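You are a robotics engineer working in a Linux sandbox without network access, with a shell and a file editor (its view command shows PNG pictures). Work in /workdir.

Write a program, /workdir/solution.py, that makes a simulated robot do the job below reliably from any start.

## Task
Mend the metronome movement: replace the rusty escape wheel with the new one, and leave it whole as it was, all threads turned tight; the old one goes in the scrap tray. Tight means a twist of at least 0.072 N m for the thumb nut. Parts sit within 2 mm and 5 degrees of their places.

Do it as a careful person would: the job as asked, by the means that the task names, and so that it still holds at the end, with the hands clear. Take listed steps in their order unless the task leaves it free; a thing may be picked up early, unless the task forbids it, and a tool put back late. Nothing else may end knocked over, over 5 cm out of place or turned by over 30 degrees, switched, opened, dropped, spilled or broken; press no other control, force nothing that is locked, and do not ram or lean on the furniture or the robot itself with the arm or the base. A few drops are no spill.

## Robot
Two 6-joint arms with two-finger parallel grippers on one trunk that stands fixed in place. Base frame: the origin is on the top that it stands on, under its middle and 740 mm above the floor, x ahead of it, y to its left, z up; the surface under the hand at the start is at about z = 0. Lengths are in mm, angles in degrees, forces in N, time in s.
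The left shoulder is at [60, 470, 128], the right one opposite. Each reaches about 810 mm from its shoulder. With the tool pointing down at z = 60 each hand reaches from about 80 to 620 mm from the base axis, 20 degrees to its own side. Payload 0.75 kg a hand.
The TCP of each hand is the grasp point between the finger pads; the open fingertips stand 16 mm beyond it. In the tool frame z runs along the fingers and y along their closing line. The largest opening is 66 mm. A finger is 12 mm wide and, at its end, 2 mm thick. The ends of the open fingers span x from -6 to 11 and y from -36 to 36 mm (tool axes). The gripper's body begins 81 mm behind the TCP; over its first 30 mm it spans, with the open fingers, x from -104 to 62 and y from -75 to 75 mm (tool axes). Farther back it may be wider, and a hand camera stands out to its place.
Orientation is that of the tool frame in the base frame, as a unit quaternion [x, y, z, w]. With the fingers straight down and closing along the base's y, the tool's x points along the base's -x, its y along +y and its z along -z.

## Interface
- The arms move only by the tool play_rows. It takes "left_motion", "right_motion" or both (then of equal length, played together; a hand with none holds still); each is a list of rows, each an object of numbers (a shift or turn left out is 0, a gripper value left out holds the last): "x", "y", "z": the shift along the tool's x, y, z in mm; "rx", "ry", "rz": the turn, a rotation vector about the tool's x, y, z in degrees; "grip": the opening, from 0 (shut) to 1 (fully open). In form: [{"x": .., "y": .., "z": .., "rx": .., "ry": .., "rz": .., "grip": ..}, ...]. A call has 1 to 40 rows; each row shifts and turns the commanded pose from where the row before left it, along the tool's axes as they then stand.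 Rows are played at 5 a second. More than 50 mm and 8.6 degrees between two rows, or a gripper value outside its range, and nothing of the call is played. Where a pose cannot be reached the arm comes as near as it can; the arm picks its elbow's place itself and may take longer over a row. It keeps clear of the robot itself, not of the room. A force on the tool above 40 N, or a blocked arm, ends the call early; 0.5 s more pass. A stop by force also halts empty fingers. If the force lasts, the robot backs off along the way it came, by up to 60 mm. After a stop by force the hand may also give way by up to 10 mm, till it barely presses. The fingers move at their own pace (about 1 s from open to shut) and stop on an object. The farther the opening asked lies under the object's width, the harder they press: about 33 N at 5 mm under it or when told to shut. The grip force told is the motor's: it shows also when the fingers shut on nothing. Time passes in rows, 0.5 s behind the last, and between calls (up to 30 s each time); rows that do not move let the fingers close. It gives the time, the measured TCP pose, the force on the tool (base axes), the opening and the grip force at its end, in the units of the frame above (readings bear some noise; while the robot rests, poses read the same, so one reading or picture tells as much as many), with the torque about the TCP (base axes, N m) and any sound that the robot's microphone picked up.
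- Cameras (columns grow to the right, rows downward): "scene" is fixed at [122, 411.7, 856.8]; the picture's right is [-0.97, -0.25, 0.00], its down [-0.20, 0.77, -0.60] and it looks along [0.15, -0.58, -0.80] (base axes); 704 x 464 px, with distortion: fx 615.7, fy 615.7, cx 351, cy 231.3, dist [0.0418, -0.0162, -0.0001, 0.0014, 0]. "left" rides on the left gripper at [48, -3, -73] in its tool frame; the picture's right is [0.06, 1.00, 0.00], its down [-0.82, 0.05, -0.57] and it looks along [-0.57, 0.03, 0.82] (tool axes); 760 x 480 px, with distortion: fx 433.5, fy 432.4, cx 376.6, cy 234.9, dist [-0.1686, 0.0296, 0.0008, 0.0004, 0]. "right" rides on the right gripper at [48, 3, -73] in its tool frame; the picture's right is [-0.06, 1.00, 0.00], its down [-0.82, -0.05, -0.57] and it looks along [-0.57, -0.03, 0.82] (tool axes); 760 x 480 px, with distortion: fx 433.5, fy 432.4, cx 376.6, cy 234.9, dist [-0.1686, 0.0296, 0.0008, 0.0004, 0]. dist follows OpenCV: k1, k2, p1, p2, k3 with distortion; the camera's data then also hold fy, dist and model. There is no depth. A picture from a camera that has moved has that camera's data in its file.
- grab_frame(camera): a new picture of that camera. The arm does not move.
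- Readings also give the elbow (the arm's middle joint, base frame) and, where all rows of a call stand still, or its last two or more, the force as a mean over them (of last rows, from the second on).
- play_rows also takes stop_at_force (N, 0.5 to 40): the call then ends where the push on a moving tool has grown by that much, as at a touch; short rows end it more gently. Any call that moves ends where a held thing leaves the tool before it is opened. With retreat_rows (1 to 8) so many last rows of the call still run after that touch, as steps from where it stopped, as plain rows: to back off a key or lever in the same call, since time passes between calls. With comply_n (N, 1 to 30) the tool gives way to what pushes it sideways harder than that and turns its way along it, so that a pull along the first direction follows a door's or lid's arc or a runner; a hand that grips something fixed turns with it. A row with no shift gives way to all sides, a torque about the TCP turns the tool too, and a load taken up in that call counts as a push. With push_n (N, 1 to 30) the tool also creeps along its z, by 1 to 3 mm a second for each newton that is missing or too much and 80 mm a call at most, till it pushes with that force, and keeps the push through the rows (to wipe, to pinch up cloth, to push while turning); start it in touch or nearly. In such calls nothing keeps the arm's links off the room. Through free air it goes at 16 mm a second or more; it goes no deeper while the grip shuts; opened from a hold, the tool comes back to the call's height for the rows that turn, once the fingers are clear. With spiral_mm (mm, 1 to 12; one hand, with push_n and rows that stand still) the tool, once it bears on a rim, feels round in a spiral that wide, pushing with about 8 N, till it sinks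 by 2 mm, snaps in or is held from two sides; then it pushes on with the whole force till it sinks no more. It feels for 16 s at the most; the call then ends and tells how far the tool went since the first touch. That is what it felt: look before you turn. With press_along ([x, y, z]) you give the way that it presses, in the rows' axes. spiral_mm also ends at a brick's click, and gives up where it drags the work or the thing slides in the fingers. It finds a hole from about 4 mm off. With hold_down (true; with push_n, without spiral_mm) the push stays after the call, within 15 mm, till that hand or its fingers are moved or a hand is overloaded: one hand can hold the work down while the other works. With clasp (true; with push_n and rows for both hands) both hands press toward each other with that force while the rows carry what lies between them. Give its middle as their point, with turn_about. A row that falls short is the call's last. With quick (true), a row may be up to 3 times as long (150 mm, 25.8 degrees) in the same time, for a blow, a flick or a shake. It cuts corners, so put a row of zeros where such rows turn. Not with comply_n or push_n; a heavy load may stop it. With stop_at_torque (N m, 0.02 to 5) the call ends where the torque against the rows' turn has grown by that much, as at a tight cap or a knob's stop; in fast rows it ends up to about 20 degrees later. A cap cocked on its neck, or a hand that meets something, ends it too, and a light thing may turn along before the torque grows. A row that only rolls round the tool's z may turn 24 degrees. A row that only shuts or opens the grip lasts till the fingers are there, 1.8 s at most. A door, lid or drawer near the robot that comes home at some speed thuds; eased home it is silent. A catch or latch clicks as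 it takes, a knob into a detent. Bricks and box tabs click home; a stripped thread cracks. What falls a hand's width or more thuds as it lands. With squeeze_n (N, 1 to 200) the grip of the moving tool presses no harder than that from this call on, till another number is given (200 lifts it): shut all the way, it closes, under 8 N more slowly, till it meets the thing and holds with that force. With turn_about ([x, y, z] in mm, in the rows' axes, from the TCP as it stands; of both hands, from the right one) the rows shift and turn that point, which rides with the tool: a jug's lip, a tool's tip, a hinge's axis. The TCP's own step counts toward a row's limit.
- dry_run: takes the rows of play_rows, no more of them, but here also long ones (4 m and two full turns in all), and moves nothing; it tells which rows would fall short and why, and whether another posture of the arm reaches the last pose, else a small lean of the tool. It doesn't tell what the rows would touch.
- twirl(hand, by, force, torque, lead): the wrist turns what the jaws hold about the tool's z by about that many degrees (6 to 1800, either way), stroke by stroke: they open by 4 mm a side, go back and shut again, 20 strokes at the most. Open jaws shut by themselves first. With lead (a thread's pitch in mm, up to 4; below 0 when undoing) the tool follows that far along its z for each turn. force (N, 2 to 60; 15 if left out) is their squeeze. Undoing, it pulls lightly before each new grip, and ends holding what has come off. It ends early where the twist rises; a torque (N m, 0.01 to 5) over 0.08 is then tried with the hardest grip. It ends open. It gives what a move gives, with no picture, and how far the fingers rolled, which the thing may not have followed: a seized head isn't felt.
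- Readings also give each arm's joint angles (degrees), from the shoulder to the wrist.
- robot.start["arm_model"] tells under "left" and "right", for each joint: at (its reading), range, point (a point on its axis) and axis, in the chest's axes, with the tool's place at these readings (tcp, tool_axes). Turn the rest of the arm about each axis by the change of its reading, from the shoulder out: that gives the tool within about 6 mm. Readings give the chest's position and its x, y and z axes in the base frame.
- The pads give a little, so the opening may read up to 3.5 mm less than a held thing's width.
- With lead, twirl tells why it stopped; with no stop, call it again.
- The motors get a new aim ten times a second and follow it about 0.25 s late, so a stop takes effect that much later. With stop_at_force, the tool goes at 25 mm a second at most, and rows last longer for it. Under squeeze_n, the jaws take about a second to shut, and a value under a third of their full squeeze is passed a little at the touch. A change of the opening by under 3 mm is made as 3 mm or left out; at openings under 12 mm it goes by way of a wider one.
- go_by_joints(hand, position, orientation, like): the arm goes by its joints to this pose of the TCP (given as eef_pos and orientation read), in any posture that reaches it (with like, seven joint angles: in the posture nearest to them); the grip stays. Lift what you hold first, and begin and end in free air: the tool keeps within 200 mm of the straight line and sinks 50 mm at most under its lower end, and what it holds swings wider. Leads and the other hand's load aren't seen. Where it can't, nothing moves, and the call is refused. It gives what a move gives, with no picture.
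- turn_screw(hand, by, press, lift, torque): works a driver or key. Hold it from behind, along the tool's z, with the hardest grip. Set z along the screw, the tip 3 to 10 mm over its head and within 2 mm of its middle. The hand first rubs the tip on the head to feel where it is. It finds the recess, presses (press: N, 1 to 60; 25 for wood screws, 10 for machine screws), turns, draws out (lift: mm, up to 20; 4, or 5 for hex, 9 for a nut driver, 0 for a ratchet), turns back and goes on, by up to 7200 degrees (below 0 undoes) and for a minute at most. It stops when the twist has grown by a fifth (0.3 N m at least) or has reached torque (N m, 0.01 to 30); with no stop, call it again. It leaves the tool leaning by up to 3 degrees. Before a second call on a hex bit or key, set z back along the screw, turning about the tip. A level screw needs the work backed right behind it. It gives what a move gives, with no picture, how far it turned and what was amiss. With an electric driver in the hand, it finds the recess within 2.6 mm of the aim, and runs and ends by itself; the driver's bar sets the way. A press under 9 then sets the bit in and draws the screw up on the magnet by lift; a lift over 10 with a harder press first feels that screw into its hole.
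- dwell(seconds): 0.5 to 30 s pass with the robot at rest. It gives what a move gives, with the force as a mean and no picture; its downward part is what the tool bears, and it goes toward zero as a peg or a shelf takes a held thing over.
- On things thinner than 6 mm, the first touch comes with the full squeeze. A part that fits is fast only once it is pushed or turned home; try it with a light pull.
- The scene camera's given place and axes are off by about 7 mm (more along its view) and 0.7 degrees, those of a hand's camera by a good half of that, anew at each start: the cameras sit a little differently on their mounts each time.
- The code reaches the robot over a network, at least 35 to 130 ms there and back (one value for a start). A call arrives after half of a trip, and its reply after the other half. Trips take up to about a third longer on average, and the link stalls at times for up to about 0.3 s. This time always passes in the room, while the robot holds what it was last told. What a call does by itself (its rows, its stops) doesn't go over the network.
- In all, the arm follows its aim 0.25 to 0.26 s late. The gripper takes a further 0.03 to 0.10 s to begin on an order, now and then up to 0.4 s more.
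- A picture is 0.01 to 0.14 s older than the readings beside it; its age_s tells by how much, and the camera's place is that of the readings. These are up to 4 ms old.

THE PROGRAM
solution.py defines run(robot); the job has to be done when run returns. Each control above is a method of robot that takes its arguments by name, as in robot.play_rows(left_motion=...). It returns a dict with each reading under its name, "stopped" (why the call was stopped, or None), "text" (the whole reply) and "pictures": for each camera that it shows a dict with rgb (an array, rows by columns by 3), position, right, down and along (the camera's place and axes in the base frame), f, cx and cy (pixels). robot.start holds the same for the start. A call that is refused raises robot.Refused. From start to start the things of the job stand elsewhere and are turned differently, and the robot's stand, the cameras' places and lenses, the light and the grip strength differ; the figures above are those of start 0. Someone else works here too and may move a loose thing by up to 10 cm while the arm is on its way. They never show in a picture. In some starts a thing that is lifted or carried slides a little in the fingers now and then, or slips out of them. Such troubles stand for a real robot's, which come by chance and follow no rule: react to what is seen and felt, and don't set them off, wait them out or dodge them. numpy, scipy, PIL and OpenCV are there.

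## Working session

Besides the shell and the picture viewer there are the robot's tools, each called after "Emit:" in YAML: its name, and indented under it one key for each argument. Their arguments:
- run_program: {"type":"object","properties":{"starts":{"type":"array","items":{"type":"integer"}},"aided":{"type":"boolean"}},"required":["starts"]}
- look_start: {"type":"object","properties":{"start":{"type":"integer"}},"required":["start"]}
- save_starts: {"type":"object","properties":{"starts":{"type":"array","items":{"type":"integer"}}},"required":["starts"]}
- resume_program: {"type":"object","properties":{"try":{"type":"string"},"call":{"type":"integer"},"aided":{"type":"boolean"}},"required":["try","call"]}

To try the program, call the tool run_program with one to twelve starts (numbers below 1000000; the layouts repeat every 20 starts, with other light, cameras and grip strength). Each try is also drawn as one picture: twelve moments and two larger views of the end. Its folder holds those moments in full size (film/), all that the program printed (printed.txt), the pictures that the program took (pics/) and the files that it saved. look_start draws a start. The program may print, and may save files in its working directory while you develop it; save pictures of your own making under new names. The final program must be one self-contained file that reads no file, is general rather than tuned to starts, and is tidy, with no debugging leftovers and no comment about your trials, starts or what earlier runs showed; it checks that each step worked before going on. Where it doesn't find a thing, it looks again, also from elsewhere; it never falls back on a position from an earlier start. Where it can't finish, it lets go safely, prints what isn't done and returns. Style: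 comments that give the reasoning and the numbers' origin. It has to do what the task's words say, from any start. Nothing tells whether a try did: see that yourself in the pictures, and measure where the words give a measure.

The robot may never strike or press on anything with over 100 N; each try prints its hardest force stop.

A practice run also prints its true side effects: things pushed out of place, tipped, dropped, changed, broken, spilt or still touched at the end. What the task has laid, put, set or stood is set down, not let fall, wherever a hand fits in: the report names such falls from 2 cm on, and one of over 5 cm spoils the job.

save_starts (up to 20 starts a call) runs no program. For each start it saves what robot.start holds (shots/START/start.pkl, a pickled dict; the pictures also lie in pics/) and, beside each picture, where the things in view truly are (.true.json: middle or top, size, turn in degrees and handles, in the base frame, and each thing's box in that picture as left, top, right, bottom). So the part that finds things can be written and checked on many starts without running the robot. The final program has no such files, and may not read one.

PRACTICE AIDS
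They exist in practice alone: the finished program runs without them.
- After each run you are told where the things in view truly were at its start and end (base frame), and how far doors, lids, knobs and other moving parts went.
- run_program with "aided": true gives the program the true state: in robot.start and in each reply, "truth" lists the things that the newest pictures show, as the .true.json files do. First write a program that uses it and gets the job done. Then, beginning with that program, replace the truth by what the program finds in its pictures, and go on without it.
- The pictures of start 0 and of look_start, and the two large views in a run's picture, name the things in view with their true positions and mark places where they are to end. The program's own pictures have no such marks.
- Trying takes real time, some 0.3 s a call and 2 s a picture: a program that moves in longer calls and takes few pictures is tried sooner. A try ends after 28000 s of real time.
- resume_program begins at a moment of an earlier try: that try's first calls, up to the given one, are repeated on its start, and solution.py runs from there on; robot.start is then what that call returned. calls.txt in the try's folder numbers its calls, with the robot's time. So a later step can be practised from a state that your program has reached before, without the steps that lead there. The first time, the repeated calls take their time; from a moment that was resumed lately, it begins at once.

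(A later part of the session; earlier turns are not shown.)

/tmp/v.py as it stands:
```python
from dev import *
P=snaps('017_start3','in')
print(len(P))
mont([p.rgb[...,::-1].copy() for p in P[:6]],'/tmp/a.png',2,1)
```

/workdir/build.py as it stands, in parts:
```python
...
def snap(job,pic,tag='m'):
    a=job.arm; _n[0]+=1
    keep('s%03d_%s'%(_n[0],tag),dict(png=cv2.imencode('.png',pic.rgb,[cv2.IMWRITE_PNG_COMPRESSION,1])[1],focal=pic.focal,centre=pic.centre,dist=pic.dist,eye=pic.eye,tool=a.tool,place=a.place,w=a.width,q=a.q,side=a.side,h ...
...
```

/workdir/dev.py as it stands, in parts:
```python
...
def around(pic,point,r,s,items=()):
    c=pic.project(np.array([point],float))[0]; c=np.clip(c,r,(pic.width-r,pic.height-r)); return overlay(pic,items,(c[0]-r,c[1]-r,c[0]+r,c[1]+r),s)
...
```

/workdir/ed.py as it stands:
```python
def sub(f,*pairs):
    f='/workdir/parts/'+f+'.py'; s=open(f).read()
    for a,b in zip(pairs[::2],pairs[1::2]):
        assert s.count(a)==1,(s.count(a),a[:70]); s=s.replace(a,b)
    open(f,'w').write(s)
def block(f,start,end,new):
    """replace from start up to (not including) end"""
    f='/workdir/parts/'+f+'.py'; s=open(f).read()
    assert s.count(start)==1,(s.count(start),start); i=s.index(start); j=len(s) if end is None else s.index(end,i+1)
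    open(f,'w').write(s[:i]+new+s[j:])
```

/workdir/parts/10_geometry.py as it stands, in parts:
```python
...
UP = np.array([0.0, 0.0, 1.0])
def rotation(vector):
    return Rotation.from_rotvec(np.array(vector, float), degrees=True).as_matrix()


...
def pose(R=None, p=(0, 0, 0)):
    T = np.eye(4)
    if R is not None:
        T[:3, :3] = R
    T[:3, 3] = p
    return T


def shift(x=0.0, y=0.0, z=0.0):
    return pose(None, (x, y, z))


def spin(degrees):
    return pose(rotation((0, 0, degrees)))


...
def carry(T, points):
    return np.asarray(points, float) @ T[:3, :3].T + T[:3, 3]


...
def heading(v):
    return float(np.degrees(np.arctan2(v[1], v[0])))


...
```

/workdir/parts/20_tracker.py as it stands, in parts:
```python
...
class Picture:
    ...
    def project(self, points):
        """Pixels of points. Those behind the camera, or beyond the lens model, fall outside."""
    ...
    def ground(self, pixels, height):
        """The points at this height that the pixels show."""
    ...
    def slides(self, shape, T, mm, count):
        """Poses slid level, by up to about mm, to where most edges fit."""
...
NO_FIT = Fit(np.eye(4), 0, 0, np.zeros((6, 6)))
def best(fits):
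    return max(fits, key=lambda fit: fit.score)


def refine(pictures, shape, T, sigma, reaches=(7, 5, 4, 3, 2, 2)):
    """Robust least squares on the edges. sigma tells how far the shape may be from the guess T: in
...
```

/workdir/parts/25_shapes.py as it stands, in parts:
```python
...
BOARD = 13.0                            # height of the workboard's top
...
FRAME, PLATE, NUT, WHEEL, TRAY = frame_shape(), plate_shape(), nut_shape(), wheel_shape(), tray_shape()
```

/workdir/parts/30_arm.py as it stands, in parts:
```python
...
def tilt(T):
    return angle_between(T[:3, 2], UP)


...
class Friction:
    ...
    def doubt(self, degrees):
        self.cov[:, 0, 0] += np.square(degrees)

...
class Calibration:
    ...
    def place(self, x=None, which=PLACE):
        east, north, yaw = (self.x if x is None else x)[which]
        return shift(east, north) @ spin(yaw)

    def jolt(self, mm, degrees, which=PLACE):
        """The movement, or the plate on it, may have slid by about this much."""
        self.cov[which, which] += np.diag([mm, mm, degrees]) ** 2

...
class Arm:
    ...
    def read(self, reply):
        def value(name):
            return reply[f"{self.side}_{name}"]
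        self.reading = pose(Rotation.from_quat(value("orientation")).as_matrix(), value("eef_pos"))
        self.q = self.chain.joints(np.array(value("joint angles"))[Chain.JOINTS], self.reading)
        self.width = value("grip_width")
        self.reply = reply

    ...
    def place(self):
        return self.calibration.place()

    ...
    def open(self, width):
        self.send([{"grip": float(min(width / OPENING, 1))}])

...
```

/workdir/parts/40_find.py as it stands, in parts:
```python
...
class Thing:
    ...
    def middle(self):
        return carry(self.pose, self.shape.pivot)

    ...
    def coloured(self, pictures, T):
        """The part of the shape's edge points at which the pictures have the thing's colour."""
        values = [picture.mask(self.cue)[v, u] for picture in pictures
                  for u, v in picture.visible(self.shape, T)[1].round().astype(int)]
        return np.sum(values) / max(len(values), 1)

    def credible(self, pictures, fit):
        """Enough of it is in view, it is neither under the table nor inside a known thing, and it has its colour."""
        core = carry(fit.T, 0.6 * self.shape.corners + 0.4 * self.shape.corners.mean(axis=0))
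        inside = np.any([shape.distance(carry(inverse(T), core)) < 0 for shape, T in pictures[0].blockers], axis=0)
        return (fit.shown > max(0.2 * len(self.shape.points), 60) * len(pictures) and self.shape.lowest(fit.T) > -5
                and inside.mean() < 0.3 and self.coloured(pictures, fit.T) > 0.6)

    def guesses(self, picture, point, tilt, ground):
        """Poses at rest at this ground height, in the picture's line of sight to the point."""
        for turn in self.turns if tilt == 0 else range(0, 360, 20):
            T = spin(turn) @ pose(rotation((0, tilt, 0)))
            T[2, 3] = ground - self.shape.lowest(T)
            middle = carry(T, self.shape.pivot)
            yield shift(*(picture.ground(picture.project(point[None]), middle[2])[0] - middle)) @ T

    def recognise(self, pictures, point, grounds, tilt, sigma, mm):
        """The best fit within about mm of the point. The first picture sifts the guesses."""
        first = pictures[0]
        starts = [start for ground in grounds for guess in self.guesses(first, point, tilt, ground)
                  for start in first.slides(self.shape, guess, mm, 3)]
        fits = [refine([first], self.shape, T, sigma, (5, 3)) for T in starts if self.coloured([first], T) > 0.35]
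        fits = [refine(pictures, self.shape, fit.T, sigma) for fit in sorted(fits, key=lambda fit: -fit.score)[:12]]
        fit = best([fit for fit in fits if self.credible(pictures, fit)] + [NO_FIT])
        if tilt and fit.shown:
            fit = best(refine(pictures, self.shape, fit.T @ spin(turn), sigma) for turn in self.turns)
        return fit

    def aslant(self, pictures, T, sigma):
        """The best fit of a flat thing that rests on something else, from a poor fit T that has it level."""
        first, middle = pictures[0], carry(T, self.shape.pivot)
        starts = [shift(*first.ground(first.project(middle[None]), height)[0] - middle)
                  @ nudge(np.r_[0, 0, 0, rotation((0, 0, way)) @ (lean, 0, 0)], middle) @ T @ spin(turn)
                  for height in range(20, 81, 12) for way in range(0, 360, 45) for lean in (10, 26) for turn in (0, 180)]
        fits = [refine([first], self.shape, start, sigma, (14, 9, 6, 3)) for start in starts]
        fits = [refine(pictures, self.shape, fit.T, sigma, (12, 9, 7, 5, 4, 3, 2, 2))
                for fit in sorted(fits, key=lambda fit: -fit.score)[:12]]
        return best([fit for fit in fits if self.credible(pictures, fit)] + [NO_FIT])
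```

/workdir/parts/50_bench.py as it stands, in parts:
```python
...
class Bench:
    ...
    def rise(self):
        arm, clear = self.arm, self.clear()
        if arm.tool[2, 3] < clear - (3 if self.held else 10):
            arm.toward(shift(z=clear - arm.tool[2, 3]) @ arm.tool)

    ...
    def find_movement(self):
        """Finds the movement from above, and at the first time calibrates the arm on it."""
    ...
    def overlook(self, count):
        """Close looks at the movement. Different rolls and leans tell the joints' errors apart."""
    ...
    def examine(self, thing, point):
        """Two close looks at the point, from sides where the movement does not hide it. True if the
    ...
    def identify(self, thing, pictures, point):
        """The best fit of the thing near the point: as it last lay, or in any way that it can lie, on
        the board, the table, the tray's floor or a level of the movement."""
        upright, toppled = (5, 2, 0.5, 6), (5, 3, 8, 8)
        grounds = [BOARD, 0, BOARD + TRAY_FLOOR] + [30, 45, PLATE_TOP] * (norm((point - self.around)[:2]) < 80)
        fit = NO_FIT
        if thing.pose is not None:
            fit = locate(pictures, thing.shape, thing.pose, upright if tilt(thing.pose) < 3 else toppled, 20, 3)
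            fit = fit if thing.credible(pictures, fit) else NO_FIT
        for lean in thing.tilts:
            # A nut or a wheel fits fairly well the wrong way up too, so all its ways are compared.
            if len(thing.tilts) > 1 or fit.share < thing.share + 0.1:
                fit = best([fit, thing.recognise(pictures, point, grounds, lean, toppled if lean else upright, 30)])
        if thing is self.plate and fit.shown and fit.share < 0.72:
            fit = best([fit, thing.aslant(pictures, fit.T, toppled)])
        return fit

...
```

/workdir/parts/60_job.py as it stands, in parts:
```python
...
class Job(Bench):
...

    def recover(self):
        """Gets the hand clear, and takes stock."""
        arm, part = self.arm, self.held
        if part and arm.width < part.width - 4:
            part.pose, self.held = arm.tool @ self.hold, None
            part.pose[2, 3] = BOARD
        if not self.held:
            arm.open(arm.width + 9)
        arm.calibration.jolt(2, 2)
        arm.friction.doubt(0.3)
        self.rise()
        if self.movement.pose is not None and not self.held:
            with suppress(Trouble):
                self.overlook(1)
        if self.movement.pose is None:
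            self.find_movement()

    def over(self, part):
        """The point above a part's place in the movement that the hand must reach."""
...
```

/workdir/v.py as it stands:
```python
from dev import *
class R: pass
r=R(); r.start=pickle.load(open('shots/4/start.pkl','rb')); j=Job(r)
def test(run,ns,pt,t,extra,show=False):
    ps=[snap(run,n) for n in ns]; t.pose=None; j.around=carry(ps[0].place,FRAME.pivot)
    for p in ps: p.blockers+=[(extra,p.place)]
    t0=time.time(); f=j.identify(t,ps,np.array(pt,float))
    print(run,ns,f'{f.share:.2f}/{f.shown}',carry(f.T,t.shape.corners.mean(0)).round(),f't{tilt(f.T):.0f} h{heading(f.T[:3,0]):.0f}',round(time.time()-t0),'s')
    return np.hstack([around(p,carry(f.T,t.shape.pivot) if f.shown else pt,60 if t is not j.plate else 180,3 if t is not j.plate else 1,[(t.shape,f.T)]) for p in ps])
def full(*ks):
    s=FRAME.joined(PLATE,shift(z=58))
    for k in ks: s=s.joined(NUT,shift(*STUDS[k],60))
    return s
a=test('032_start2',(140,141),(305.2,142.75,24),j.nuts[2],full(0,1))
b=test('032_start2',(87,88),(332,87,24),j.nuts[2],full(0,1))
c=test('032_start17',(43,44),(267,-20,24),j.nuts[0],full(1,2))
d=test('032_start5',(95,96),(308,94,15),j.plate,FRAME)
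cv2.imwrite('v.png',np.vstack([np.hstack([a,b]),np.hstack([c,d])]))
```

View /workdir/v.png

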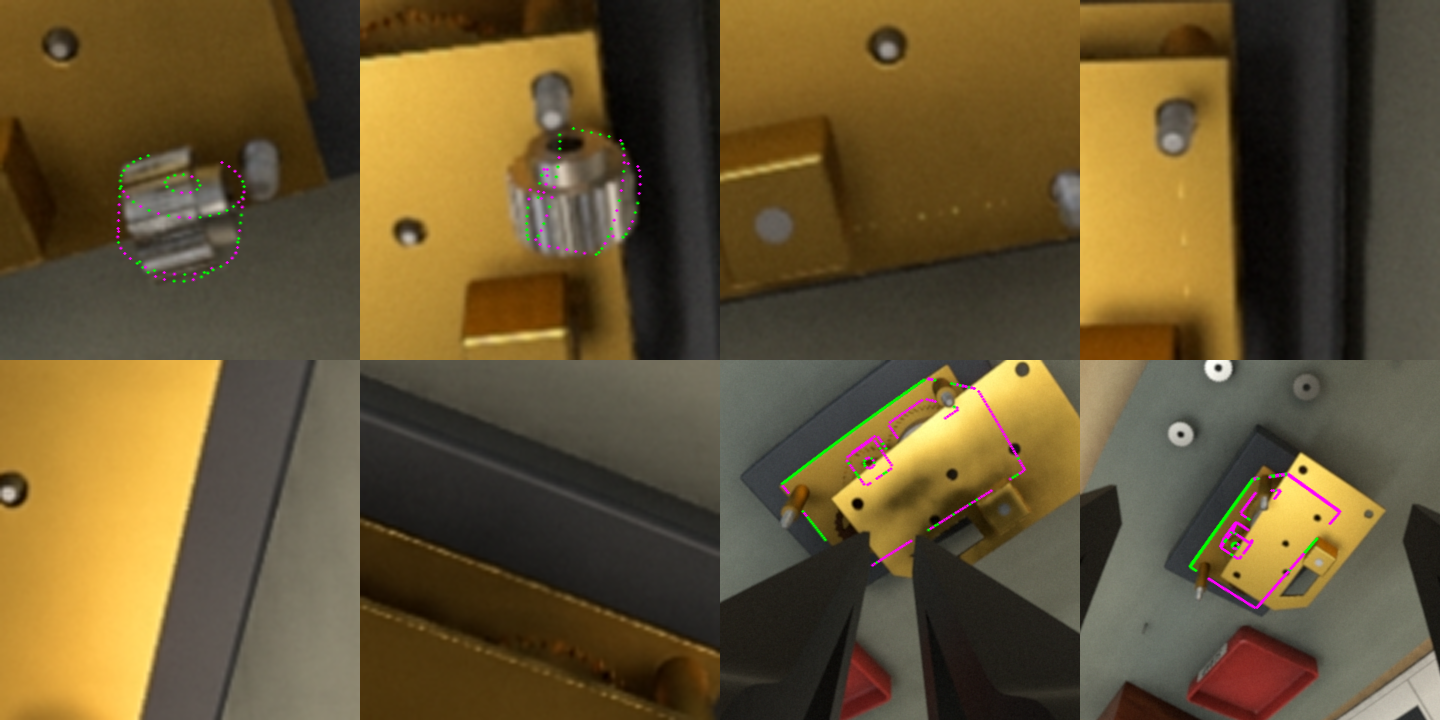

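```bash
cd /workdir && python - <<'E'
from ed import *
sub('40_find','''        """Poses at rest at this ground height, in the picture's line of sight to the point."""
''','''        """Poses at rest at this ground height, in the picture's line of sight to the point at that height."""
        pixel = picture.project((point + (ground - BOARD) * UP)[None])
''','picture.ground(picture.project(point[None]), middle[2])[0]','picture.ground(pixel, middle[2])[0]')
E
python v.py
```

```text
032_start2 (140, 141) 0.54/176 [306. 132.  64.] t82 h2 2 s
032_start2 (87, 88) 0.00/0 [-0. -0.  4.] t0 h0 2 s
032_start17 (43, 44) 0.00/0 [-0. -0.  4.] t0 h0 2 s
032_start5 (95, 96) 0.45/849 [311.  75.  44.] t8 h1 11 s
```

View /workdir/v.png

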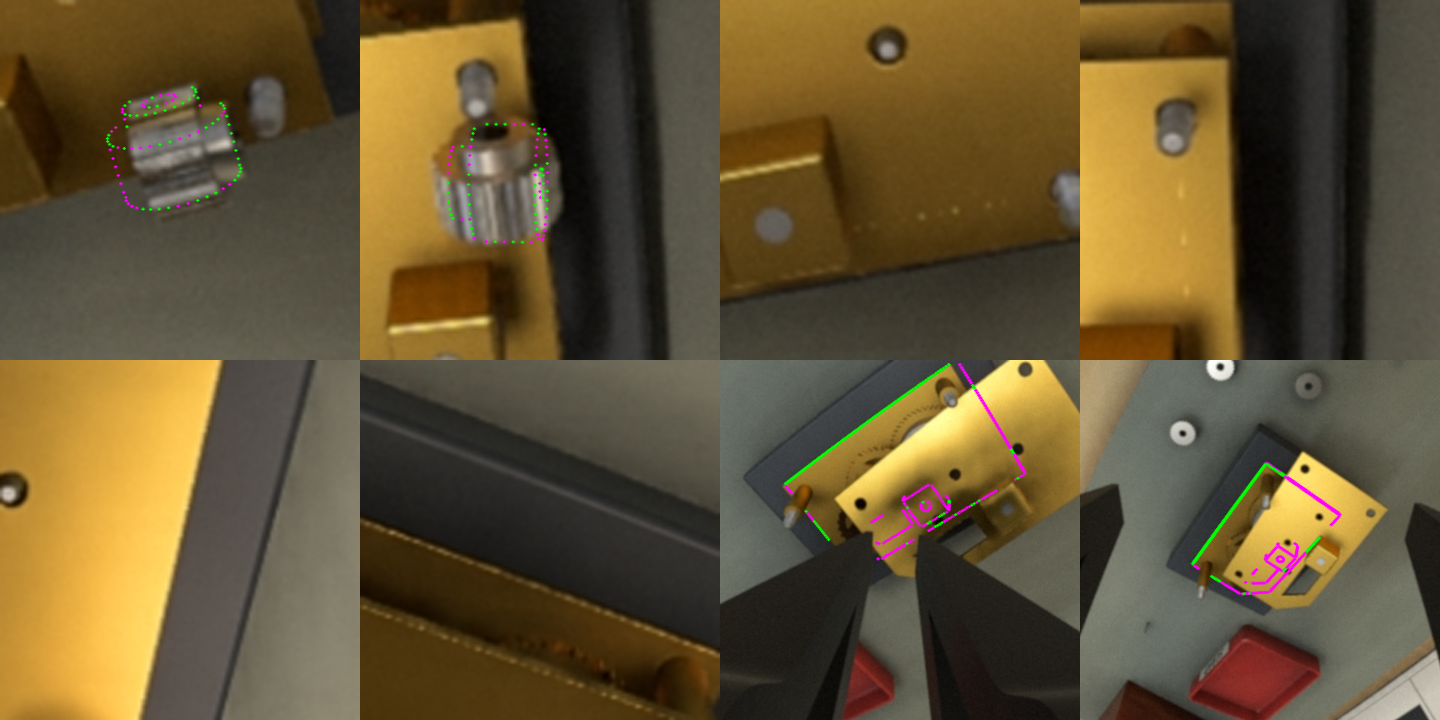

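```bash
cd /workdir && cat > v2.py <<'E'
exec(open('v.py').read().split("a=test")[0])
ps=[snap('032_start2',n) for n in (140,141)]
for p in ps: p.blockers+=[(full(0,1),p.place)]
t=j.nuts[2]; res=[]
for h in range(-130,-50,10):
  for dx in (-2,0,2):
    for dy in (-3,0,3):
      T=spin(h)@pose(rotation((0,90,0))); T=shift(*np.array([307+dx,134+dy,67.3])-carry(T,(0,0,6)))@T
      res.append(refine(ps,NUT,T,(5,3,8,8)))
f=best(res); print(f.share,f.shown,carry(f.T,(0,0,6)),tilt(f.T),heading(f.T[:3,2]),t.credible(ps,f),t.coloured(ps,f.T), refine(ps[:1],NUT,f.T,(5,3,8,8),(5,3)).share)
a=np.hstack([around(p,carry(f.T,(0,0,6)),60,3,[(NUT,f.T)]) for p in ps])
ps=[snap('032_start5',n) for n in (95,96)]
for p in ps: p.blockers+=[(FRAME,p.place)]
res=[refine(ps,PLATE,ps[0].place@shift(8+dx,24+dy,z)@spin(tn),(5,3,8,8),(14,12,9,7,5,4,3,2,2)) for z in (60,66,72) for dx in (-4,0,4) for dy in (-4,0,4) for tn in (0,)]
print(sorted(round(f.share,2) for f in res))
f=best(res); print(f.share,f.shown,f.T[:3,3],tilt(f.T),heading(f.T[:3,0]),j.plate.credible(ps,f))
d=np.hstack([around(p,f.T[:3,3],180,1,[(PLATE,f.T)]) for p in ps])
cv2.imwrite('v.png',np.hstack([a,d]))
E
python v2.py
```

```text
0.6408039390429566 186 [307.77 134.03  66.15] 88.24976587217273 -81.88743844722703 True 0.82258064 0.7414424536354547
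[0.33, 0.38, 0.43, 0.45, 0.46, 0.46, 0.46, 0.46, 0.78, 0.78, 0.78, 0.78, 0.78, 0.78, 0.78, 0.78, 0.78, 0.78, 0.78, 0.78, 0.78, 0.78, 0.78, 0.78, 0.78, 0.78, 0.78]
0.7810119357431106 905 [312.53 102.31  66.53] 14.524748736810686 5.362952685655432 True
```

View /workdir/v.png

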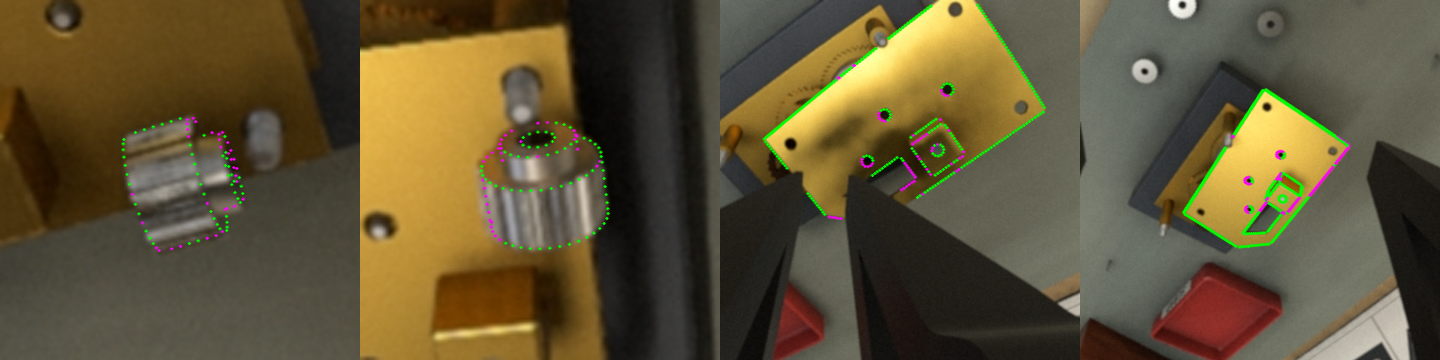

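```bash
cd /workdir && python - <<'E'
from ed import *
block('40_find','    def recognise(self, pictures','        if tilt and fit.shown:',
'''    def recognise(self, pictures, point, grounds, tilt, sigma, mm):
        """The best fit within about mm of the point. The first picture sifts the guesses. A small
        thing's few edges fit many places by chance, so it keeps more of them."""
        first, breadth = pictures[0], 3 + 600 // len(self.shape.points)
        starts = [start for ground in grounds for guess in self.guesses(first, point, tilt, ground)
                  for start in first.slides(self.shape, guess, mm, breadth)]
        fits = [refine([first], self.shape, T, sigma, (5, 3)) for T in starts if self.coloured([first], T) > 0.35]
        fits = sorted(fits, key=lambda fit: -fit.score)[:4 * breadth]
        fits = [refine(pictures, self.shape, fit.T, sigma) for fit in fits]
        fit = best([fit for fit in fits if self.credible(pictures, fit)] + [NO_FIT])
''')
block('40_find','    def aslant(self','        fits = [refine([first], self.shape, start, sigma, (14',
'''    def aslant(self, pictures, T, sigma):
        """The best fit of a flat thing that rests on something else: in the line of sight of a poor
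        fit T that has it level, or straight under where it last was."""
        first, heights = pictures[0], range(20, 81, 12)
        pixel = first.project(T[None, :3, 3])
        levels = [pose(T[:3, :3], first.ground(pixel, z)[0]) @ spin(turn) for z in heights for turn in (0, 180)]
        levels += [shift(z=z - self.pose[2, 3]) @ self.pose for z in heights if self.pose is not None]
        starts = [level @ pose(rotation(rotation((0, 0, way)) @ (lean, 0, 0)))
                  for level in levels for way in range(0, 360, 45) for lean in (10, 26)]
''')
sub('50_bench','if thing is self.plate and fit.shown and fit.share < 0.72:','if thing is self.plate and fit.share < 0.72:')
block('60_job','    def recover(self):','        if self.movement.pose is None:\n            self.find_movement()',
'''    def recover(self):
        """Gets the hand clear, and takes stock. A lost part is looked for first, as it may cover the movement."""
        arm, part = self.arm, self.held
        lost = part and arm.width < part.width - 4
        if lost:
            part.pose, self.held = arm.tool @ self.hold, None
            part.pose[2, 3] = BOARD
        if not self.held:
            arm.open(arm.width + 9)
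        arm.calibration.jolt(2, 2)
        arm.friction.doubt(0.3)
        self.rise()
        if lost:
            self.examine(part, part.middle)
        if self.movement.pose is not None and not self.held:
            with suppress(Trouble):
                self.overlook(1)
''')
E
sed -i 's/t.pose=None; j.around/t.pose=ps[0].place@shift(8,24,13) if t is j.plate else None; j.around/' v.py; python v.py;  timeout 500 python t7.py 032_start2 032_start17 | awk '{print $1,$2,$3,$7,$9,$(NF)}' | sed 's/03._start//' | tr '\n' ';'
```

```text
032_start2 (140, 141) 0.62/184 [308. 136.  66.] t86 h-83 4 s
032_start2 (87, 88) 0.00/0 [-0. -0.  4.] t0 h0 4 s
032_start17 (43, 44) 0.00/0 [-0. -0.  4.] t0 h0 4 s
032_start5 (95, 96) 0.78/905 [318. 102.  73.] t15 h5 12 s
36     36;2 30 TRUE 0.81/166 0.97 0/0;2 36 TRUE 0.79/164 0.76 0/0;2 43 TRUE 0.72/222 1.00 179/180;2 51 TRUE 0.67/187 1.00 97/90;2 59 TRUE 0.68/165 0.91 0/0;2 65 TRUE 0.73/222 1.00 180/180;2 73 TRUE 0.62/180 1.00 82/90;2 81 TRUE 0.70/166 0.96 0/0;2 98 TRUE 0.80/165 0.95 0/0;2 117 TRUE 0.66/185 0.96 90/90;2 126 TRUE 0.72/185 1.00 95/90;2 134 TRUE 0.74/165 0.89 0/0;2 140 TRUE 0.62/184 0.83 86/90;2 175 TRUE 0.76/202 0.69 90/90;2 182 false 0.49/195 0.59 88/0;2 189 false 0.45/172 0.61 76/0;2 200 false 0.42/179 0.61 79/0;2 204 false 0.36/183 0.65 89/90;2 254 false 0.34/186 0.63 86/0;17 37 TRUE 0.75/166 0.95 0/0;17 43 TRUE 0.72/165 0.78 0/0;17 72 false 0.37/190 0.62 94/90;17 77 false 0.54/187 0.71 89/90;17 97 TRUE 0.77/187 0.84 86/90;
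```

```bash
cd /workdir && python build.py && grep -c "" solution.py && grep -c "def slip" solution.py
```

```text
1908
0
```

Emit:
run_program:
  starts: [22,25,33,35,39,41]

```text
start 22: the program ran to its end; ended at 1522 s after 760 calls; force stops 0; side effects: none; picture: runs/033_start22/film.png
truly, at the start (base frame, mm): spring barrel middle [300.0, 90.0, 45.0], turned -90.0 degrees; centre wheel middle [294.0, 67.0, 45.0], turned -90.0 degrees; new wheel middle [215.0, -92.0, 25.0], turned 103.0 degrees; front plate middle [300.0, 70.0, 66.0], turned -90.0 degrees; thumb nut middle [279.0, 108.0, 66.0], turned -90.0 degrees; thumb nut middle [321.0, 108.0, 66.0], turned -90.0 degrees; thumb nut middle [281.0, 31.0, 66.0], turned -90.0 degrees; rusty escape wheel middle [304.0, 51.0, 45.0], turned -90.0 degrees; scrap tray top [385.0, -43.0, 17.0], turned -179.0 degrees; movement frame middle [300.0, 70.0, 41.0], turned -90.0 degrees; metronome workboard middle [335.0, 70.0, 13.0], turned -90.0 degrees; metronome case middle [388.0, -192.0, 58.0], turned 0.0 degrees; scrap tray middle [385.0, -43.0, 23.0], turned -179.0 degrees; metronome leaflet middle [616.0, 73.0, 133.0], turned -89.0 degrees
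truly, at the end (base frame, mm): spring barrel middle [300.0, 89.0, 45.0], turned -91.0 degrees; centre wheel middle [294.0, 66.0, 45.0], turned -91.0 degrees; new wheel middle [304.0, 50.0, 45.0], turned 85.0 degrees; front plate middle [301.0, 68.0, 66.0], turned -90.0 degrees; thumb nut middle [279.0, 108.0, 66.0], turned 99.0 degrees; thumb nut middle [321.0, 107.0, 66.0], turned 65.0 degrees; thumb nut middle [281.0, 31.0, 66.0], turned 107.0 degrees; rusty escape wheel middle [364.0, -34.0, 29.0], turned -86.0 degrees; scrap tray top [385.0, -43.0, 17.0], turned -179.0 degrees; metronome case middle [388.0, -192.0, 58.0], turned 0.0 degrees; teal t-shirt middle [308.0, -581.0, 32.0], its own corners (two of the hem, then the upper outer ends) [[229.0, -585.0, 1.0], [301.0, -577.0, 1.0], [358.0, -679.0, 1.0], [253.0, -504.0, 1.0]], the middle of its top edge [392.0, -603.0, 5.0], 20% lying open; movement frame middle [300.0, 69.0, 41.0], turned -91.0 degrees; metronome workboard middle [335.0, 70.0, 13.0], turned -90.0 degrees; scrap tray middle [385.0, -43.0, 23.0], turned -179.0 degrees; metronome leaflet middle [616.0, 73.0, 133.0], turned -89.0 degrees
The movement is mended.

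start 25: the program ran to its end; ended at 1500 s after 761 calls; force stops 0; side effects: none; picture: runs/033_start25/film.png
truly, at the start (base frame, mm): spring barrel middle [300.0, 90.0, 45.0], turned -90.0 degrees; new wheel middle [187.0, -89.0, 25.0], turned -33.0 degrees; front plate middle [300.0, 70.0, 66.0], turned -90.0 degrees; thumb nut middle [279.0, 108.0, 66.0], turned -90.0 degrees; thumb nut middle [321.0, 108.0, 66.0], turned -90.0 degrees; thumb nut middle [281.0, 31.0, 66.0], turned -90.0 degrees; rusty escape wheel middle [304.0, 51.0, 45.0], turned -90.0 degrees; scrap tray top [380.0, -65.0, 17.0], turned -90.0 degrees; metronome case middle [387.0, -192.0, 58.0], turned 0.0 degrees; scrap tray middle [380.0, -65.0, 23.0], turned -90.0 degrees; movement frame middle [300.0, 70.0, 41.0], turned -90.0 degrees; metronome workboard middle [335.0, 70.0, 13.0], turned -90.0 degrees; metronome leaflet middle [608.0, 103.0, 133.0], turned -92.0 degrees
truly, at the end (base frame, mm): spring barrel middle [300.0, 89.0, 45.0], turned -90.0 degrees; front plate middle [300.0, 69.0, 66.0], turned -91.0 degrees; thumb nut middle [279.0, 108.0, 66.0], turned 102.0 degrees; thumb nut middle [321.0, 107.0, 66.0], turned 116.0 degrees; thumb nut middle [281.0, 31.0, 66.0], turned 98.0 degrees; rusty escape wheel middle [367.0, -40.0, 29.0], turned -88.0 degrees; scrap tray top [380.0, -65.0, 17.0], turned -90.0 degrees; metronome case middle [388.0, -192.0, 58.0], turned 0.0 degrees; teal t-shirt middle [308.0, -581.0, 32.0], its own corners (two of the hem, then the upper outer ends) [[229.0, -585.0, 1.0], [301.0, -577.0, 1.0], [357.0, -679.0, 1.0], [253.0, -504.0, 1.0]], the middle of its top edge [392.0, -603.0, 5.0], 20% lying open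; movement frame middle [300.0, 69.0, 41.0], turned -90.0 degrees; metronome workboard middle [335.0, 70.0, 13.0], turned -90.0 degrees; scrap tray middle [380.0, -65.0, 23.0], turned -90.0 degrees; metronome leaflet middle [608.0, 103.0, 133.0], turned -92.0 degrees
The movement is mended.

start 33: the program ran to its end; ended at 1517 s after 753 calls; force stops 0; side effects: none; picture: runs/033_start33/film.png
truly, at the start (base frame, mm): spring barrel middle [300.0, 90.0, 45.0], turned -90.0 degrees; centre wheel middle [294.0, 67.0, 45.0], turned -90.0 degrees; new wheel middle [249.0, -49.0, 25.0], turned 103.0 degrees; front plate middle [300.0, 70.0, 66.0], turned -90.0 degrees; thumb nut middle [279.0, 108.0, 66.0], turned -90.0 degrees; thumb nut middle [321.0, 108.0, 66.0], turned -90.0 degrees; thumb nut middle [281.0, 31.0, 66.0], turned -90.0 degrees; rusty escape wheel middle [304.0, 51.0, 45.0], turned -90.0 degrees; scrap tray top [367.0, -69.0, 17.0], turned -174.0 degrees; metronome case middle [388.0, -192.0, 58.0], turned 0.0 degrees; scrap tray middle [367.0, -69.0, 23.0], turned -174.0 degrees; movement frame middle [300.0, 70.0, 41.0], turned -90.0 degrees; metronome workboard middle [335.0, 70.0, 13.0], turned -90.0 degrees; metronome leaflet middle [612.0, 156.0, 133.0], turned -88.0 degrees
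truly, at the end (base frame, mm): spring barrel middle [301.0, 89.0, 45.0], turned -90.0 degrees; centre wheel middle [295.0, 65.0, 45.0], turned -90.0 degrees; front plate middle [302.0, 68.0, 66.0], turned -90.0 degrees; thumb nut middle [280.0, 107.0, 66.0], turned 114.0 degrees; thumb nut middle [322.0, 107.0, 66.0], turned 69.0 degrees; thumb nut middle [282.0, 30.0, 66.0], turned 69.0 degrees; rusty escape wheel middle [342.0, -55.0, 29.0], turned -87.0 degrees; scrap tray top [367.0, -69.0, 17.0], turned -174.0 degrees; metronome case middle [388.0, -192.0, 58.0], turned 0.0 degrees; teal t-shirt middle [308.0, -581.0, 32.0], its own corners (two of the hem, then the upper outer ends) [[229.0, -585.0, 1.0], [301.0, -577.0, 1.0], [358.0, -679.0, 1.0], [253.0, -504.0, 1.0]], the middle of its top edge [392.0, -603.0, 5.0], 20% lying open; movement frame middle [301.0, 69.0, 41.0], turned -90.0 degrees; metronome workboard middle [335.0, 70.0, 13.0], turned -90.0 degrees; scrap tray middle [367.0, -69.0, 23.0], turned -174.0 degrees; metronome leaflet middle [612.0, 156.0, 133.0], turned -88.0 degrees
The movement is mended.

start 35: the program ran to its end; ended at 1577 s after 820 calls; force stops 0; side effects: none; picture: runs/033_start35/film.png
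truly, at the start (base frame, mm): spring barrel middle [300.0, 90.0, 45.0], turned -90.0 degrees; centre wheel middle [294.0, 67.0, 45.0], turned -90.0 degrees; new wheel middle [211.0, -92.0, 25.0], turned -39.0 degrees; front plate middle [300.0, 70.0, 66.0], turned -90.0 degrees; thumb nut middle [279.0, 108.0, 66.0], turned -90.0 degrees; thumb nut middle [321.0, 108.0, 66.0], turned -90.0 degrees; thumb nut middle [281.0, 31.0, 66.0], turned -90.0 degrees; rusty escape wheel middle [304.0, 51.0, 45.0], turned -90.0 degrees; scrap tray top [380.0, -65.0, 17.0], turned -90.0 degrees; metronome case middle [388.0, -192.0, 58.0], turned 0.0 degrees; scrap tray middle [380.0, -65.0, 23.0], turned -90.0 degrees; movement frame middle [300.0, 70.0, 41.0], turned -90.0 degrees; metronome workboard middle [335.0, 70.0, 13.0], turned -90.0 degrees; metronome leaflet middle [609.0, 27.0, 133.0], turned -92.0 degrees
truly, at the end (base frame, mm): spring barrel middle [301.0, 89.0, 45.0], turned -91.0 degrees; centre wheel middle [294.0, 66.0, 45.0], turned -91.0 degrees; new wheel middle [304.0, 50.0, 45.0], turned 4.0 degrees; front plate middle [300.0, 68.0, 66.0], turned -91.0 degrees; thumb nut middle [280.0, 108.0, 66.0], turned 106.0 degrees; thumb nut middle [322.0, 107.0, 66.0], turned -71.0 degrees; thumb nut middle [281.0, 31.0, 66.0], turned 101.0 degrees; rusty escape wheel middle [370.0, -48.0, 29.0], turned -128.0 degrees; scrap tray top [380.0, -65.0, 17.0], turned -90.0 degrees; metronome case middle [388.0, -192.0, 58.0], turned 0.0 degrees; teal t-shirt middle [308.0, -581.0, 32.0], its own corners (two of the hem, then the upper outer ends) [[229.0, -585.0, 1.0], [301.0, -577.0, 1.0], [358.0, -679.0, 1.0], [253.0, -504.0, 1.0]], the middle of its top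 edge [392.0, -603.0, 5.0], 20% lying open; movement frame middle [300.0, 69.0, 41.0], turned -91.0 degrees; metronome workboard middle [335.0, 70.0, 13.0], turned -90.0 degrees; scrap tray middle [380.0, -65.0, 23.0], turned -90.0 degrees
Trying again: something is in the hand's way.
Trying again: a move was refused: row 1 steps farther than a row can; nothing moved.
The movement is mended.

start 39: the program ran to its end; ended at 1463 s after 742 calls; force stops 0; side effects: none; picture: runs/033_start39/film.png
truly, at the start (base frame, mm): spring barrel middle [300.0, 90.0, 45.0], turned -90.0 degrees; centre wheel middle [294.0, 67.0, 45.0], turned -90.0 degrees; new wheel middle [205.0, 33.0, 25.0], turned 127.0 degrees; front plate middle [300.0, 70.0, 66.0], turned -90.0 degrees; thumb nut middle [279.0, 108.0, 66.0], turned -90.0 degrees; thumb nut middle [321.0, 108.0, 66.0], turned -90.0 degrees; thumb nut middle [281.0, 31.0, 66.0], turned -90.0 degrees; rusty escape wheel middle [304.0, 51.0, 45.0], turned -90.0 degrees; scrap tray top [380.0, -65.0, 17.0], turned -90.0 degrees; metronome case middle [388.0, -192.0, 58.0], turned 0.0 degrees; scrap tray middle [380.0, -65.0, 23.0], turned -90.0 degrees; movement frame middle [300.0, 70.0, 41.0], turned -90.0 degrees; metronome workboard middle [335.0, 70.0, 13.0], turned -90.0 degrees; metronome leaflet middle [618.0, 67.0, 133.0], turned -90.0 degrees
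truly, at the end (base frame, mm): spring barrel middle [301.0, 88.0, 45.0], turned -90.0 degrees; centre wheel middle [295.0, 65.0, 45.0], turned -90.0 degrees; front plate middle [302.0, 67.0, 66.0], turned -90.0 degrees; thumb nut middle [280.0, 106.0, 66.0], turned 115.0 degrees; thumb nut middle [322.0, 106.0, 66.0], turned 66.0 degrees; thumb nut middle [282.0, 29.0, 66.0], turned 104.0 degrees; rusty escape wheel middle [367.0, -42.0, 29.0], turned -87.0 degrees; scrap tray top [380.0, -65.0, 17.0], turned -90.0 degrees; metronome case middle [388.0, -192.0, 58.0], turned 0.0 degrees; teal t-shirt middle [308.0, -581.0, 32.0], its own corners (two of the hem, then the upper outer ends) [[229.0, -585.0, 1.0], [301.0, -577.0, 1.0], [358.0, -679.0, 1.0], [253.0, -504.0, 1.0]], the middle of its top edge [392.0, -603.0, 5.0], 20% lying open; movement frame middle [301.0, 68.0, 41.0], turned -90.0 degrees; metronome workboard middle [335.0, 70.0, 13.0], turned -90.0 degrees; scrap tray middle [380.0, -65.0, 23.0], turned -90.0 degrees; metronome leaflet middle [618.0, 67.0, 133.0], turned -90.0 degrees
The movement is mended.

start 41: the program ran to its end; ended at 1548 s after 768 calls; force stops 0; side effects: none; picture: runs/033_start41/film.png
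truly, at the start (base frame, mm): spring barrel middle [300.0, 90.0, 45.0], turned -90.0 degrees; new wheel middle [180.0, -83.0, 12.0], turned 123.0 degrees; front plate middle [300.0, 70.0, 66.0], turned -90.0 degrees; thumb nut middle [279.0, 108.0, 66.0], turned -90.0 degrees; thumb nut middle [321.0, 108.0, 66.0], turned -90.0 degrees; thumb nut middle [281.0, 31.0, 66.0], turned -90.0 degrees; rusty escape wheel middle [304.0, 51.0, 45.0], turned -90.0 degrees; scrap tray top [380.0, -65.0, 17.0], turned -90.0 degrees; metronome case middle [388.0, -192.0, 58.0], turned 0.0 degrees; movement frame middle [300.0, 70.0, 41.0], turned -90.0 degrees; scrap tray middle [380.0, -65.0, 23.0], turned -90.0 degrees; metronome workboard middle [335.0, 70.0, 13.0], turned -90.0 degrees; metronome leaflet middle [612.0, 12.0, 133.0], turned -93.0 degrees
truly, at the end (base frame, mm): spring barrel middle [301.0, 89.0, 45.0], turned -91.0 degrees; front plate middle [300.0, 69.0, 66.0], turned -90.0 degrees; thumb nut middle [280.0, 108.0, 66.0], turned 66.0 degrees; thumb nut middle [322.0, 107.0, 66.0], turned 60.0 degrees; thumb nut middle [281.0, 31.0, 66.0], turned 94.0 degrees; rusty escape wheel middle [367.0, -41.0, 29.0], turned -86.0 degrees; scrap tray top [380.0, -65.0, 17.0], turned -90.0 degrees; metronome case middle [388.0, -192.0, 58.0], turned 0.0 degrees; teal t-shirt middle [308.0, -581.0, 32.0], its own corners (two of the hem, then the upper outer ends) [[229.0, -585.0, 1.0], [301.0, -577.0, 1.0], [358.0, -679.0, 1.0], [253.0, -504.0, 1.0]], the middle of its top edge [392.0, -603.0, 5.0], 20% lying open; movement frame middle [300.0, 69.0, 41.0], turned -91.0 degrees; metronome workboard middle [335.0, 70.0, 13.0], turned -90.0 degrees; scrap tray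 middle [380.0, -65.0, 23.0], turned -90.0 degrees
The movement is mended.
```

```bash
cd /workdir; ./sm 033 1100; grep -n -B14 -A6 "TROUBLE" runs/033_start35/log.txt | cut -c1-170 | head -70
```

```text
== runs/033_start22/
prepare 1@0;set_aside n3 1@79;set_aside n2 1@252;set_aside n1 1@402;set_aside pl 1@560;scrap 1@607;refit new 1@672;hover new [-0.34 -0.75 3.63];blocked [-0.7 -0.87 0.33];hover new [-0.09 -0.05 2.04];rest new [0.12 0.22 0.4 ];refit pl 1@778;hover pl [-0.15 -0.29 1.2 ];rest pl [ 0.35 -0.22 0.03];refit n1 1@873;hover n1 [-0.12 -0.53 1.86];blocked [ 0.19 -0.32 -2.49];hover n1 [0.01 0.15 1.52];rest n1 [-0.42 1.27 3.74];refit n2 1@1092;hover n2 [ 0.34 -0.02 1.14];rest n2 [0.03 0.24 4.2 ];refit n3 1@1293;hover n3 [ 0.34 -0.24 1.43];rest n3 [-0.21 0.16 2.87];inspect 1@1489;leave 1@1514;

== runs/033_start25/
prepare 1@0;set_aside n3 1@80;set_aside n2 1@248;set_aside n1 1@396;set_aside pl 1@566;scrap 1@610;refit new 1@698;hover new [0.11 0.43 3.14];blocked [-0.65 1.1 -0.53];hover new [-0.35 -0.04 2.73];blocked [-1.33 1.31 -4.64];hover new [ 0.41 -0.44 3.07];rest new [-0.34 0.25 -0.59];refit pl 1@821;hover pl [ 0.64 -0.43 1.97];rest pl [-0.03 -0.18 -0.5 ];refit n1 1@915;hover n1 [0.2 0.27 1.41];rest n1 [-0.43 0.48 4.32];refit n2 1@1114;hover n2 [ 0.52 -0.27 2.31];rest n2 [-0.48 1.04 2.94];refit n3 1@1286;hover n3 [ 0.24 -0.2 1.63];rest n3 [ 0.29 -0.09 3.89];inspect 1@1467;leave 1@1492;

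== runs/033_start33/
prepare 1@0;set_aside n3 1@77;set_aside n2 1@246;set_aside n1 1@408;set_aside pl 1@578;scrap 1@616;refit new 1@688;hover new [0.25 0.01 1.89];rest new [-0.3 0.58 -0.18];refit pl 1@783;hover pl [ 0.3 -0.03 1.93];rest pl [ 1.14 -0.54 -0.25];refit n1 1@865;hover n1 [ 0.54 -0.25 2.35];blocked [ 0.84 -1.39 -2.63];hover n1 [ 0.28 -0.19 1.65];rest n1 [-0.07 -0.1 3.13];refit n2 1@1085;hover n2 [ 0.13 -0.21 1.56];rest n2 [-0.33 0.24 2.09];refit n3 1@1278;hover n3 [ 0.66 -0.29 2.28];rest n3 [ 0.01 -0.12 3.84];inspect 1@1484;leave 1@1509;

== runs/033_start35/
prepare 1@0;set_aside n3 1@78;set_aside n2 1@262;set_aside n1 1@423;set_aside pl 1@601;scrap 1@652;TROUBLE something is in the hand's way;scrap 2@711;TROUBLE a move was refused: row 1 steps farther than a row can; nothing moved;scrap 3@743;refit new 1@758;hover new [ 0.06 -0.41 3.17];blocked [-1.22 1.69 -3.5 ];hover new [ 0.01 -0.07 3.08];rest new [-0.14 0.7 -0.02];refit pl 1@869;hover pl [0.2 0.27 2.25];rest pl [-0.24 -1.17 -0.04];refit n1 1@964;hover n1 [-0.05 -0.33 1.45];rest n1 [0.01 0.46 4.17];refit n2 1@1153;hover n2 [ 0.03 -0.56 2.54];rest n2 [ 0.03 -0.45 4.12];refit n3 1@1341;hover n3 [ 0.3 -0.32 2.33];rest n3 [-0.09 0.27 2.45];inspect 1@1545;leave 1@1569;

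== runs/033_start39/
prepare 1@0;set_aside n3 1@78;set_aside n2 1@232;set_aside n1 1@383;set_aside pl 1@549;scrap 1@594;refit new 1@680;hover new [-0.24 -0.07 1.05];rest new [ 0.08 0.17 -0.14];refit pl 1@753;hover pl [0.32 0.08 0.95];rest pl [ 0.77 -0.81 -0.2 ];refit n1 1@843;hover n1 [ 0.39 -0.03 1.33];rest n1 [0.05 0.42 3.84];refit n2 1@1047;hover n2 [ 0.55 -0.34 2.32];rest n2 [-0.24 0.34 2.02];refit n3 1@1240;hover n3 [ 0.21 -0.22 0.93];rest n3 [-0.09 0.39 4.16];inspect 1@1431;leave 1@1455;

== runs/033_start41/
prepare 1@0;set_aside n3 1@79;set_aside n2 1@264;set_aside n1 1@445;set_aside pl 1@621;scrap 1@664;refit new 1@729;hover new [0.32 0.04 2.37];rest new [-0.45 0.41 -0.21];refit pl 1@824;hover pl [ 0.19 -0.4 2.48];rest pl [-0.63 0.46 -0.14];refit n1 1@906;hover n1 [-0.39 -0.39 1.33];rest n1 [-0.21 0.45 3.94];refit n2 1@1121;hover n2 [ 0.47 -0.46 2.46];rest n2 [ 0.47 -0.87 1.61];refit n3 1@1318;hover n3 [ 0.31 -0.53 1.41];rest n3 [ 1.15 -0.18 2.57];inspect 1@1513;leave 1@1540;

582-play left 17 t 697.9 pos [369.5  -42.81 115.05] w 22.0 
583-snap 81 carry
584-hold the rusty wheel 22.0 tight 0.576 234 [ 0.06 -0.16  0.04 -0.27 -0.07 -0.63] wide 0.646 [ 0.16 -0.38 -0.22 -3.94 -1.52 -0.63]
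585-tray 0.813 146 [ 0.27  0.48  0.63  0.21 -0.11  0.01]
586-roomiest the rusty wheel 85 (np.float64(1.7336398147429883), np.float64(6.237285597293322))
587-play left 8 t 702.2 pos [369.95 -44.26  57.73] w 22.0 
588-play left 3 t 703.4 pos [368.11 -42.25  47.35] w 22.0 
589-play left 3 t 704.6 pos [368.49 -42.42  49.06] w 22.0 
590-play left 3 t 705.8 pos [367.99 -44.17  49.34] w 22.0 
591-play left 3 t 706.9 pos [368.52 -44.43  49.51] w 22.0 
592-play left 3 t 708.1 pos [368.45 -44.17  47.7 ] w 22.0 
593-play left 3 t 709.4 pos [368.25 -44.07  47.93] w 22.0 
594-play left 3 t 710.6 pos [369.34 -46.29  58.29] w 22.0 
595-play left 3 t 711.8 pos [368.25 -43.9   48.43] w 22.0 
596:TROUBLE something is in the hand's way
597-STEP scrap 2 t 711.8
598-CHECKPOINT scrap_2 t 711.8
599-play left 7 t 713.7 pos [369.82 -47.03 112.74] w 22.0 
600-play left 29 t 720.1 pos [345.57 -38.64 175.18] w 22.0 
601-snap 82 examine
602-hold the rusty wheel 22.0 tight 0.63 234 [ 0.06 -0.14 -0.   -0.1  -0.04 -0.41] wide 0.653 [ 0.2  -0.41 -0.38 -2.58 -1.59 -0.63]
--
611-tray 0.814 155 [-0.11  0.37  0.32  0.2   0.01  0.05]
612-roomiest the rusty wheel 85 (np.float64(1.7800882670814588), np.float64(6.312755044644209))
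613-play left 9 t 734.2 pos [369.35 -43.82  57.85] w 22.0 
614-play left 3 t 735.4 pos [368.91 -43.1   56.17] w 22.0 
615-settle 1 [-0.69  1.4  -1.01  0.04 -0.04  0.07]
616-play left 6 t 737.1 pos [370.18 -45.16  56.96] w 22.0 
617-sink 6.012 0.0 -0.785
618-play left 6 t 739.0 pos [368.9  -45.19  47.31] w 22.0 
619-sink 6.797 2.0 9.652
620-play left 6 t 740.7 pos [370.76 -48.36  57.52] w 22.0 
621-sink 2.144 0.0 -10.21
622-play left 1 t 741.6 pos [370.66 -48.45  57.94] w 31.0 
623-play left 8 t 742.4 pos [371.18 -48.7   59.16] w 31.0 ['left hand out of reach, approached as far as the arm can: row 1 (row 1: the arm is stretched; short by 11.0 mm
624-play left 7 t 743.2 pos [371.31 -48.85  59.52] w 31.0 ['left hand out of reach, approached as far as the arm can: row 1 (row 1: the arm is stretched; short by 7.0 mm 
625:TROUBLE a move was refused: row 1 steps farther than a row can; nothing moved
626-STEP scrap 3 t 743.2
627-CHECKPOINT scrap_3 t 743.2
628-play left 1 t 744.2 pos [371.46 -48.98  59.91] w 40.0 
629-play left 7 t 746.2 pos [371.48 -42.59 133.75] w 40.0 
630-play left 19 t 750.6 pos [285.75  90.87 156.06] w 40.0 
631-snap 85 m
```

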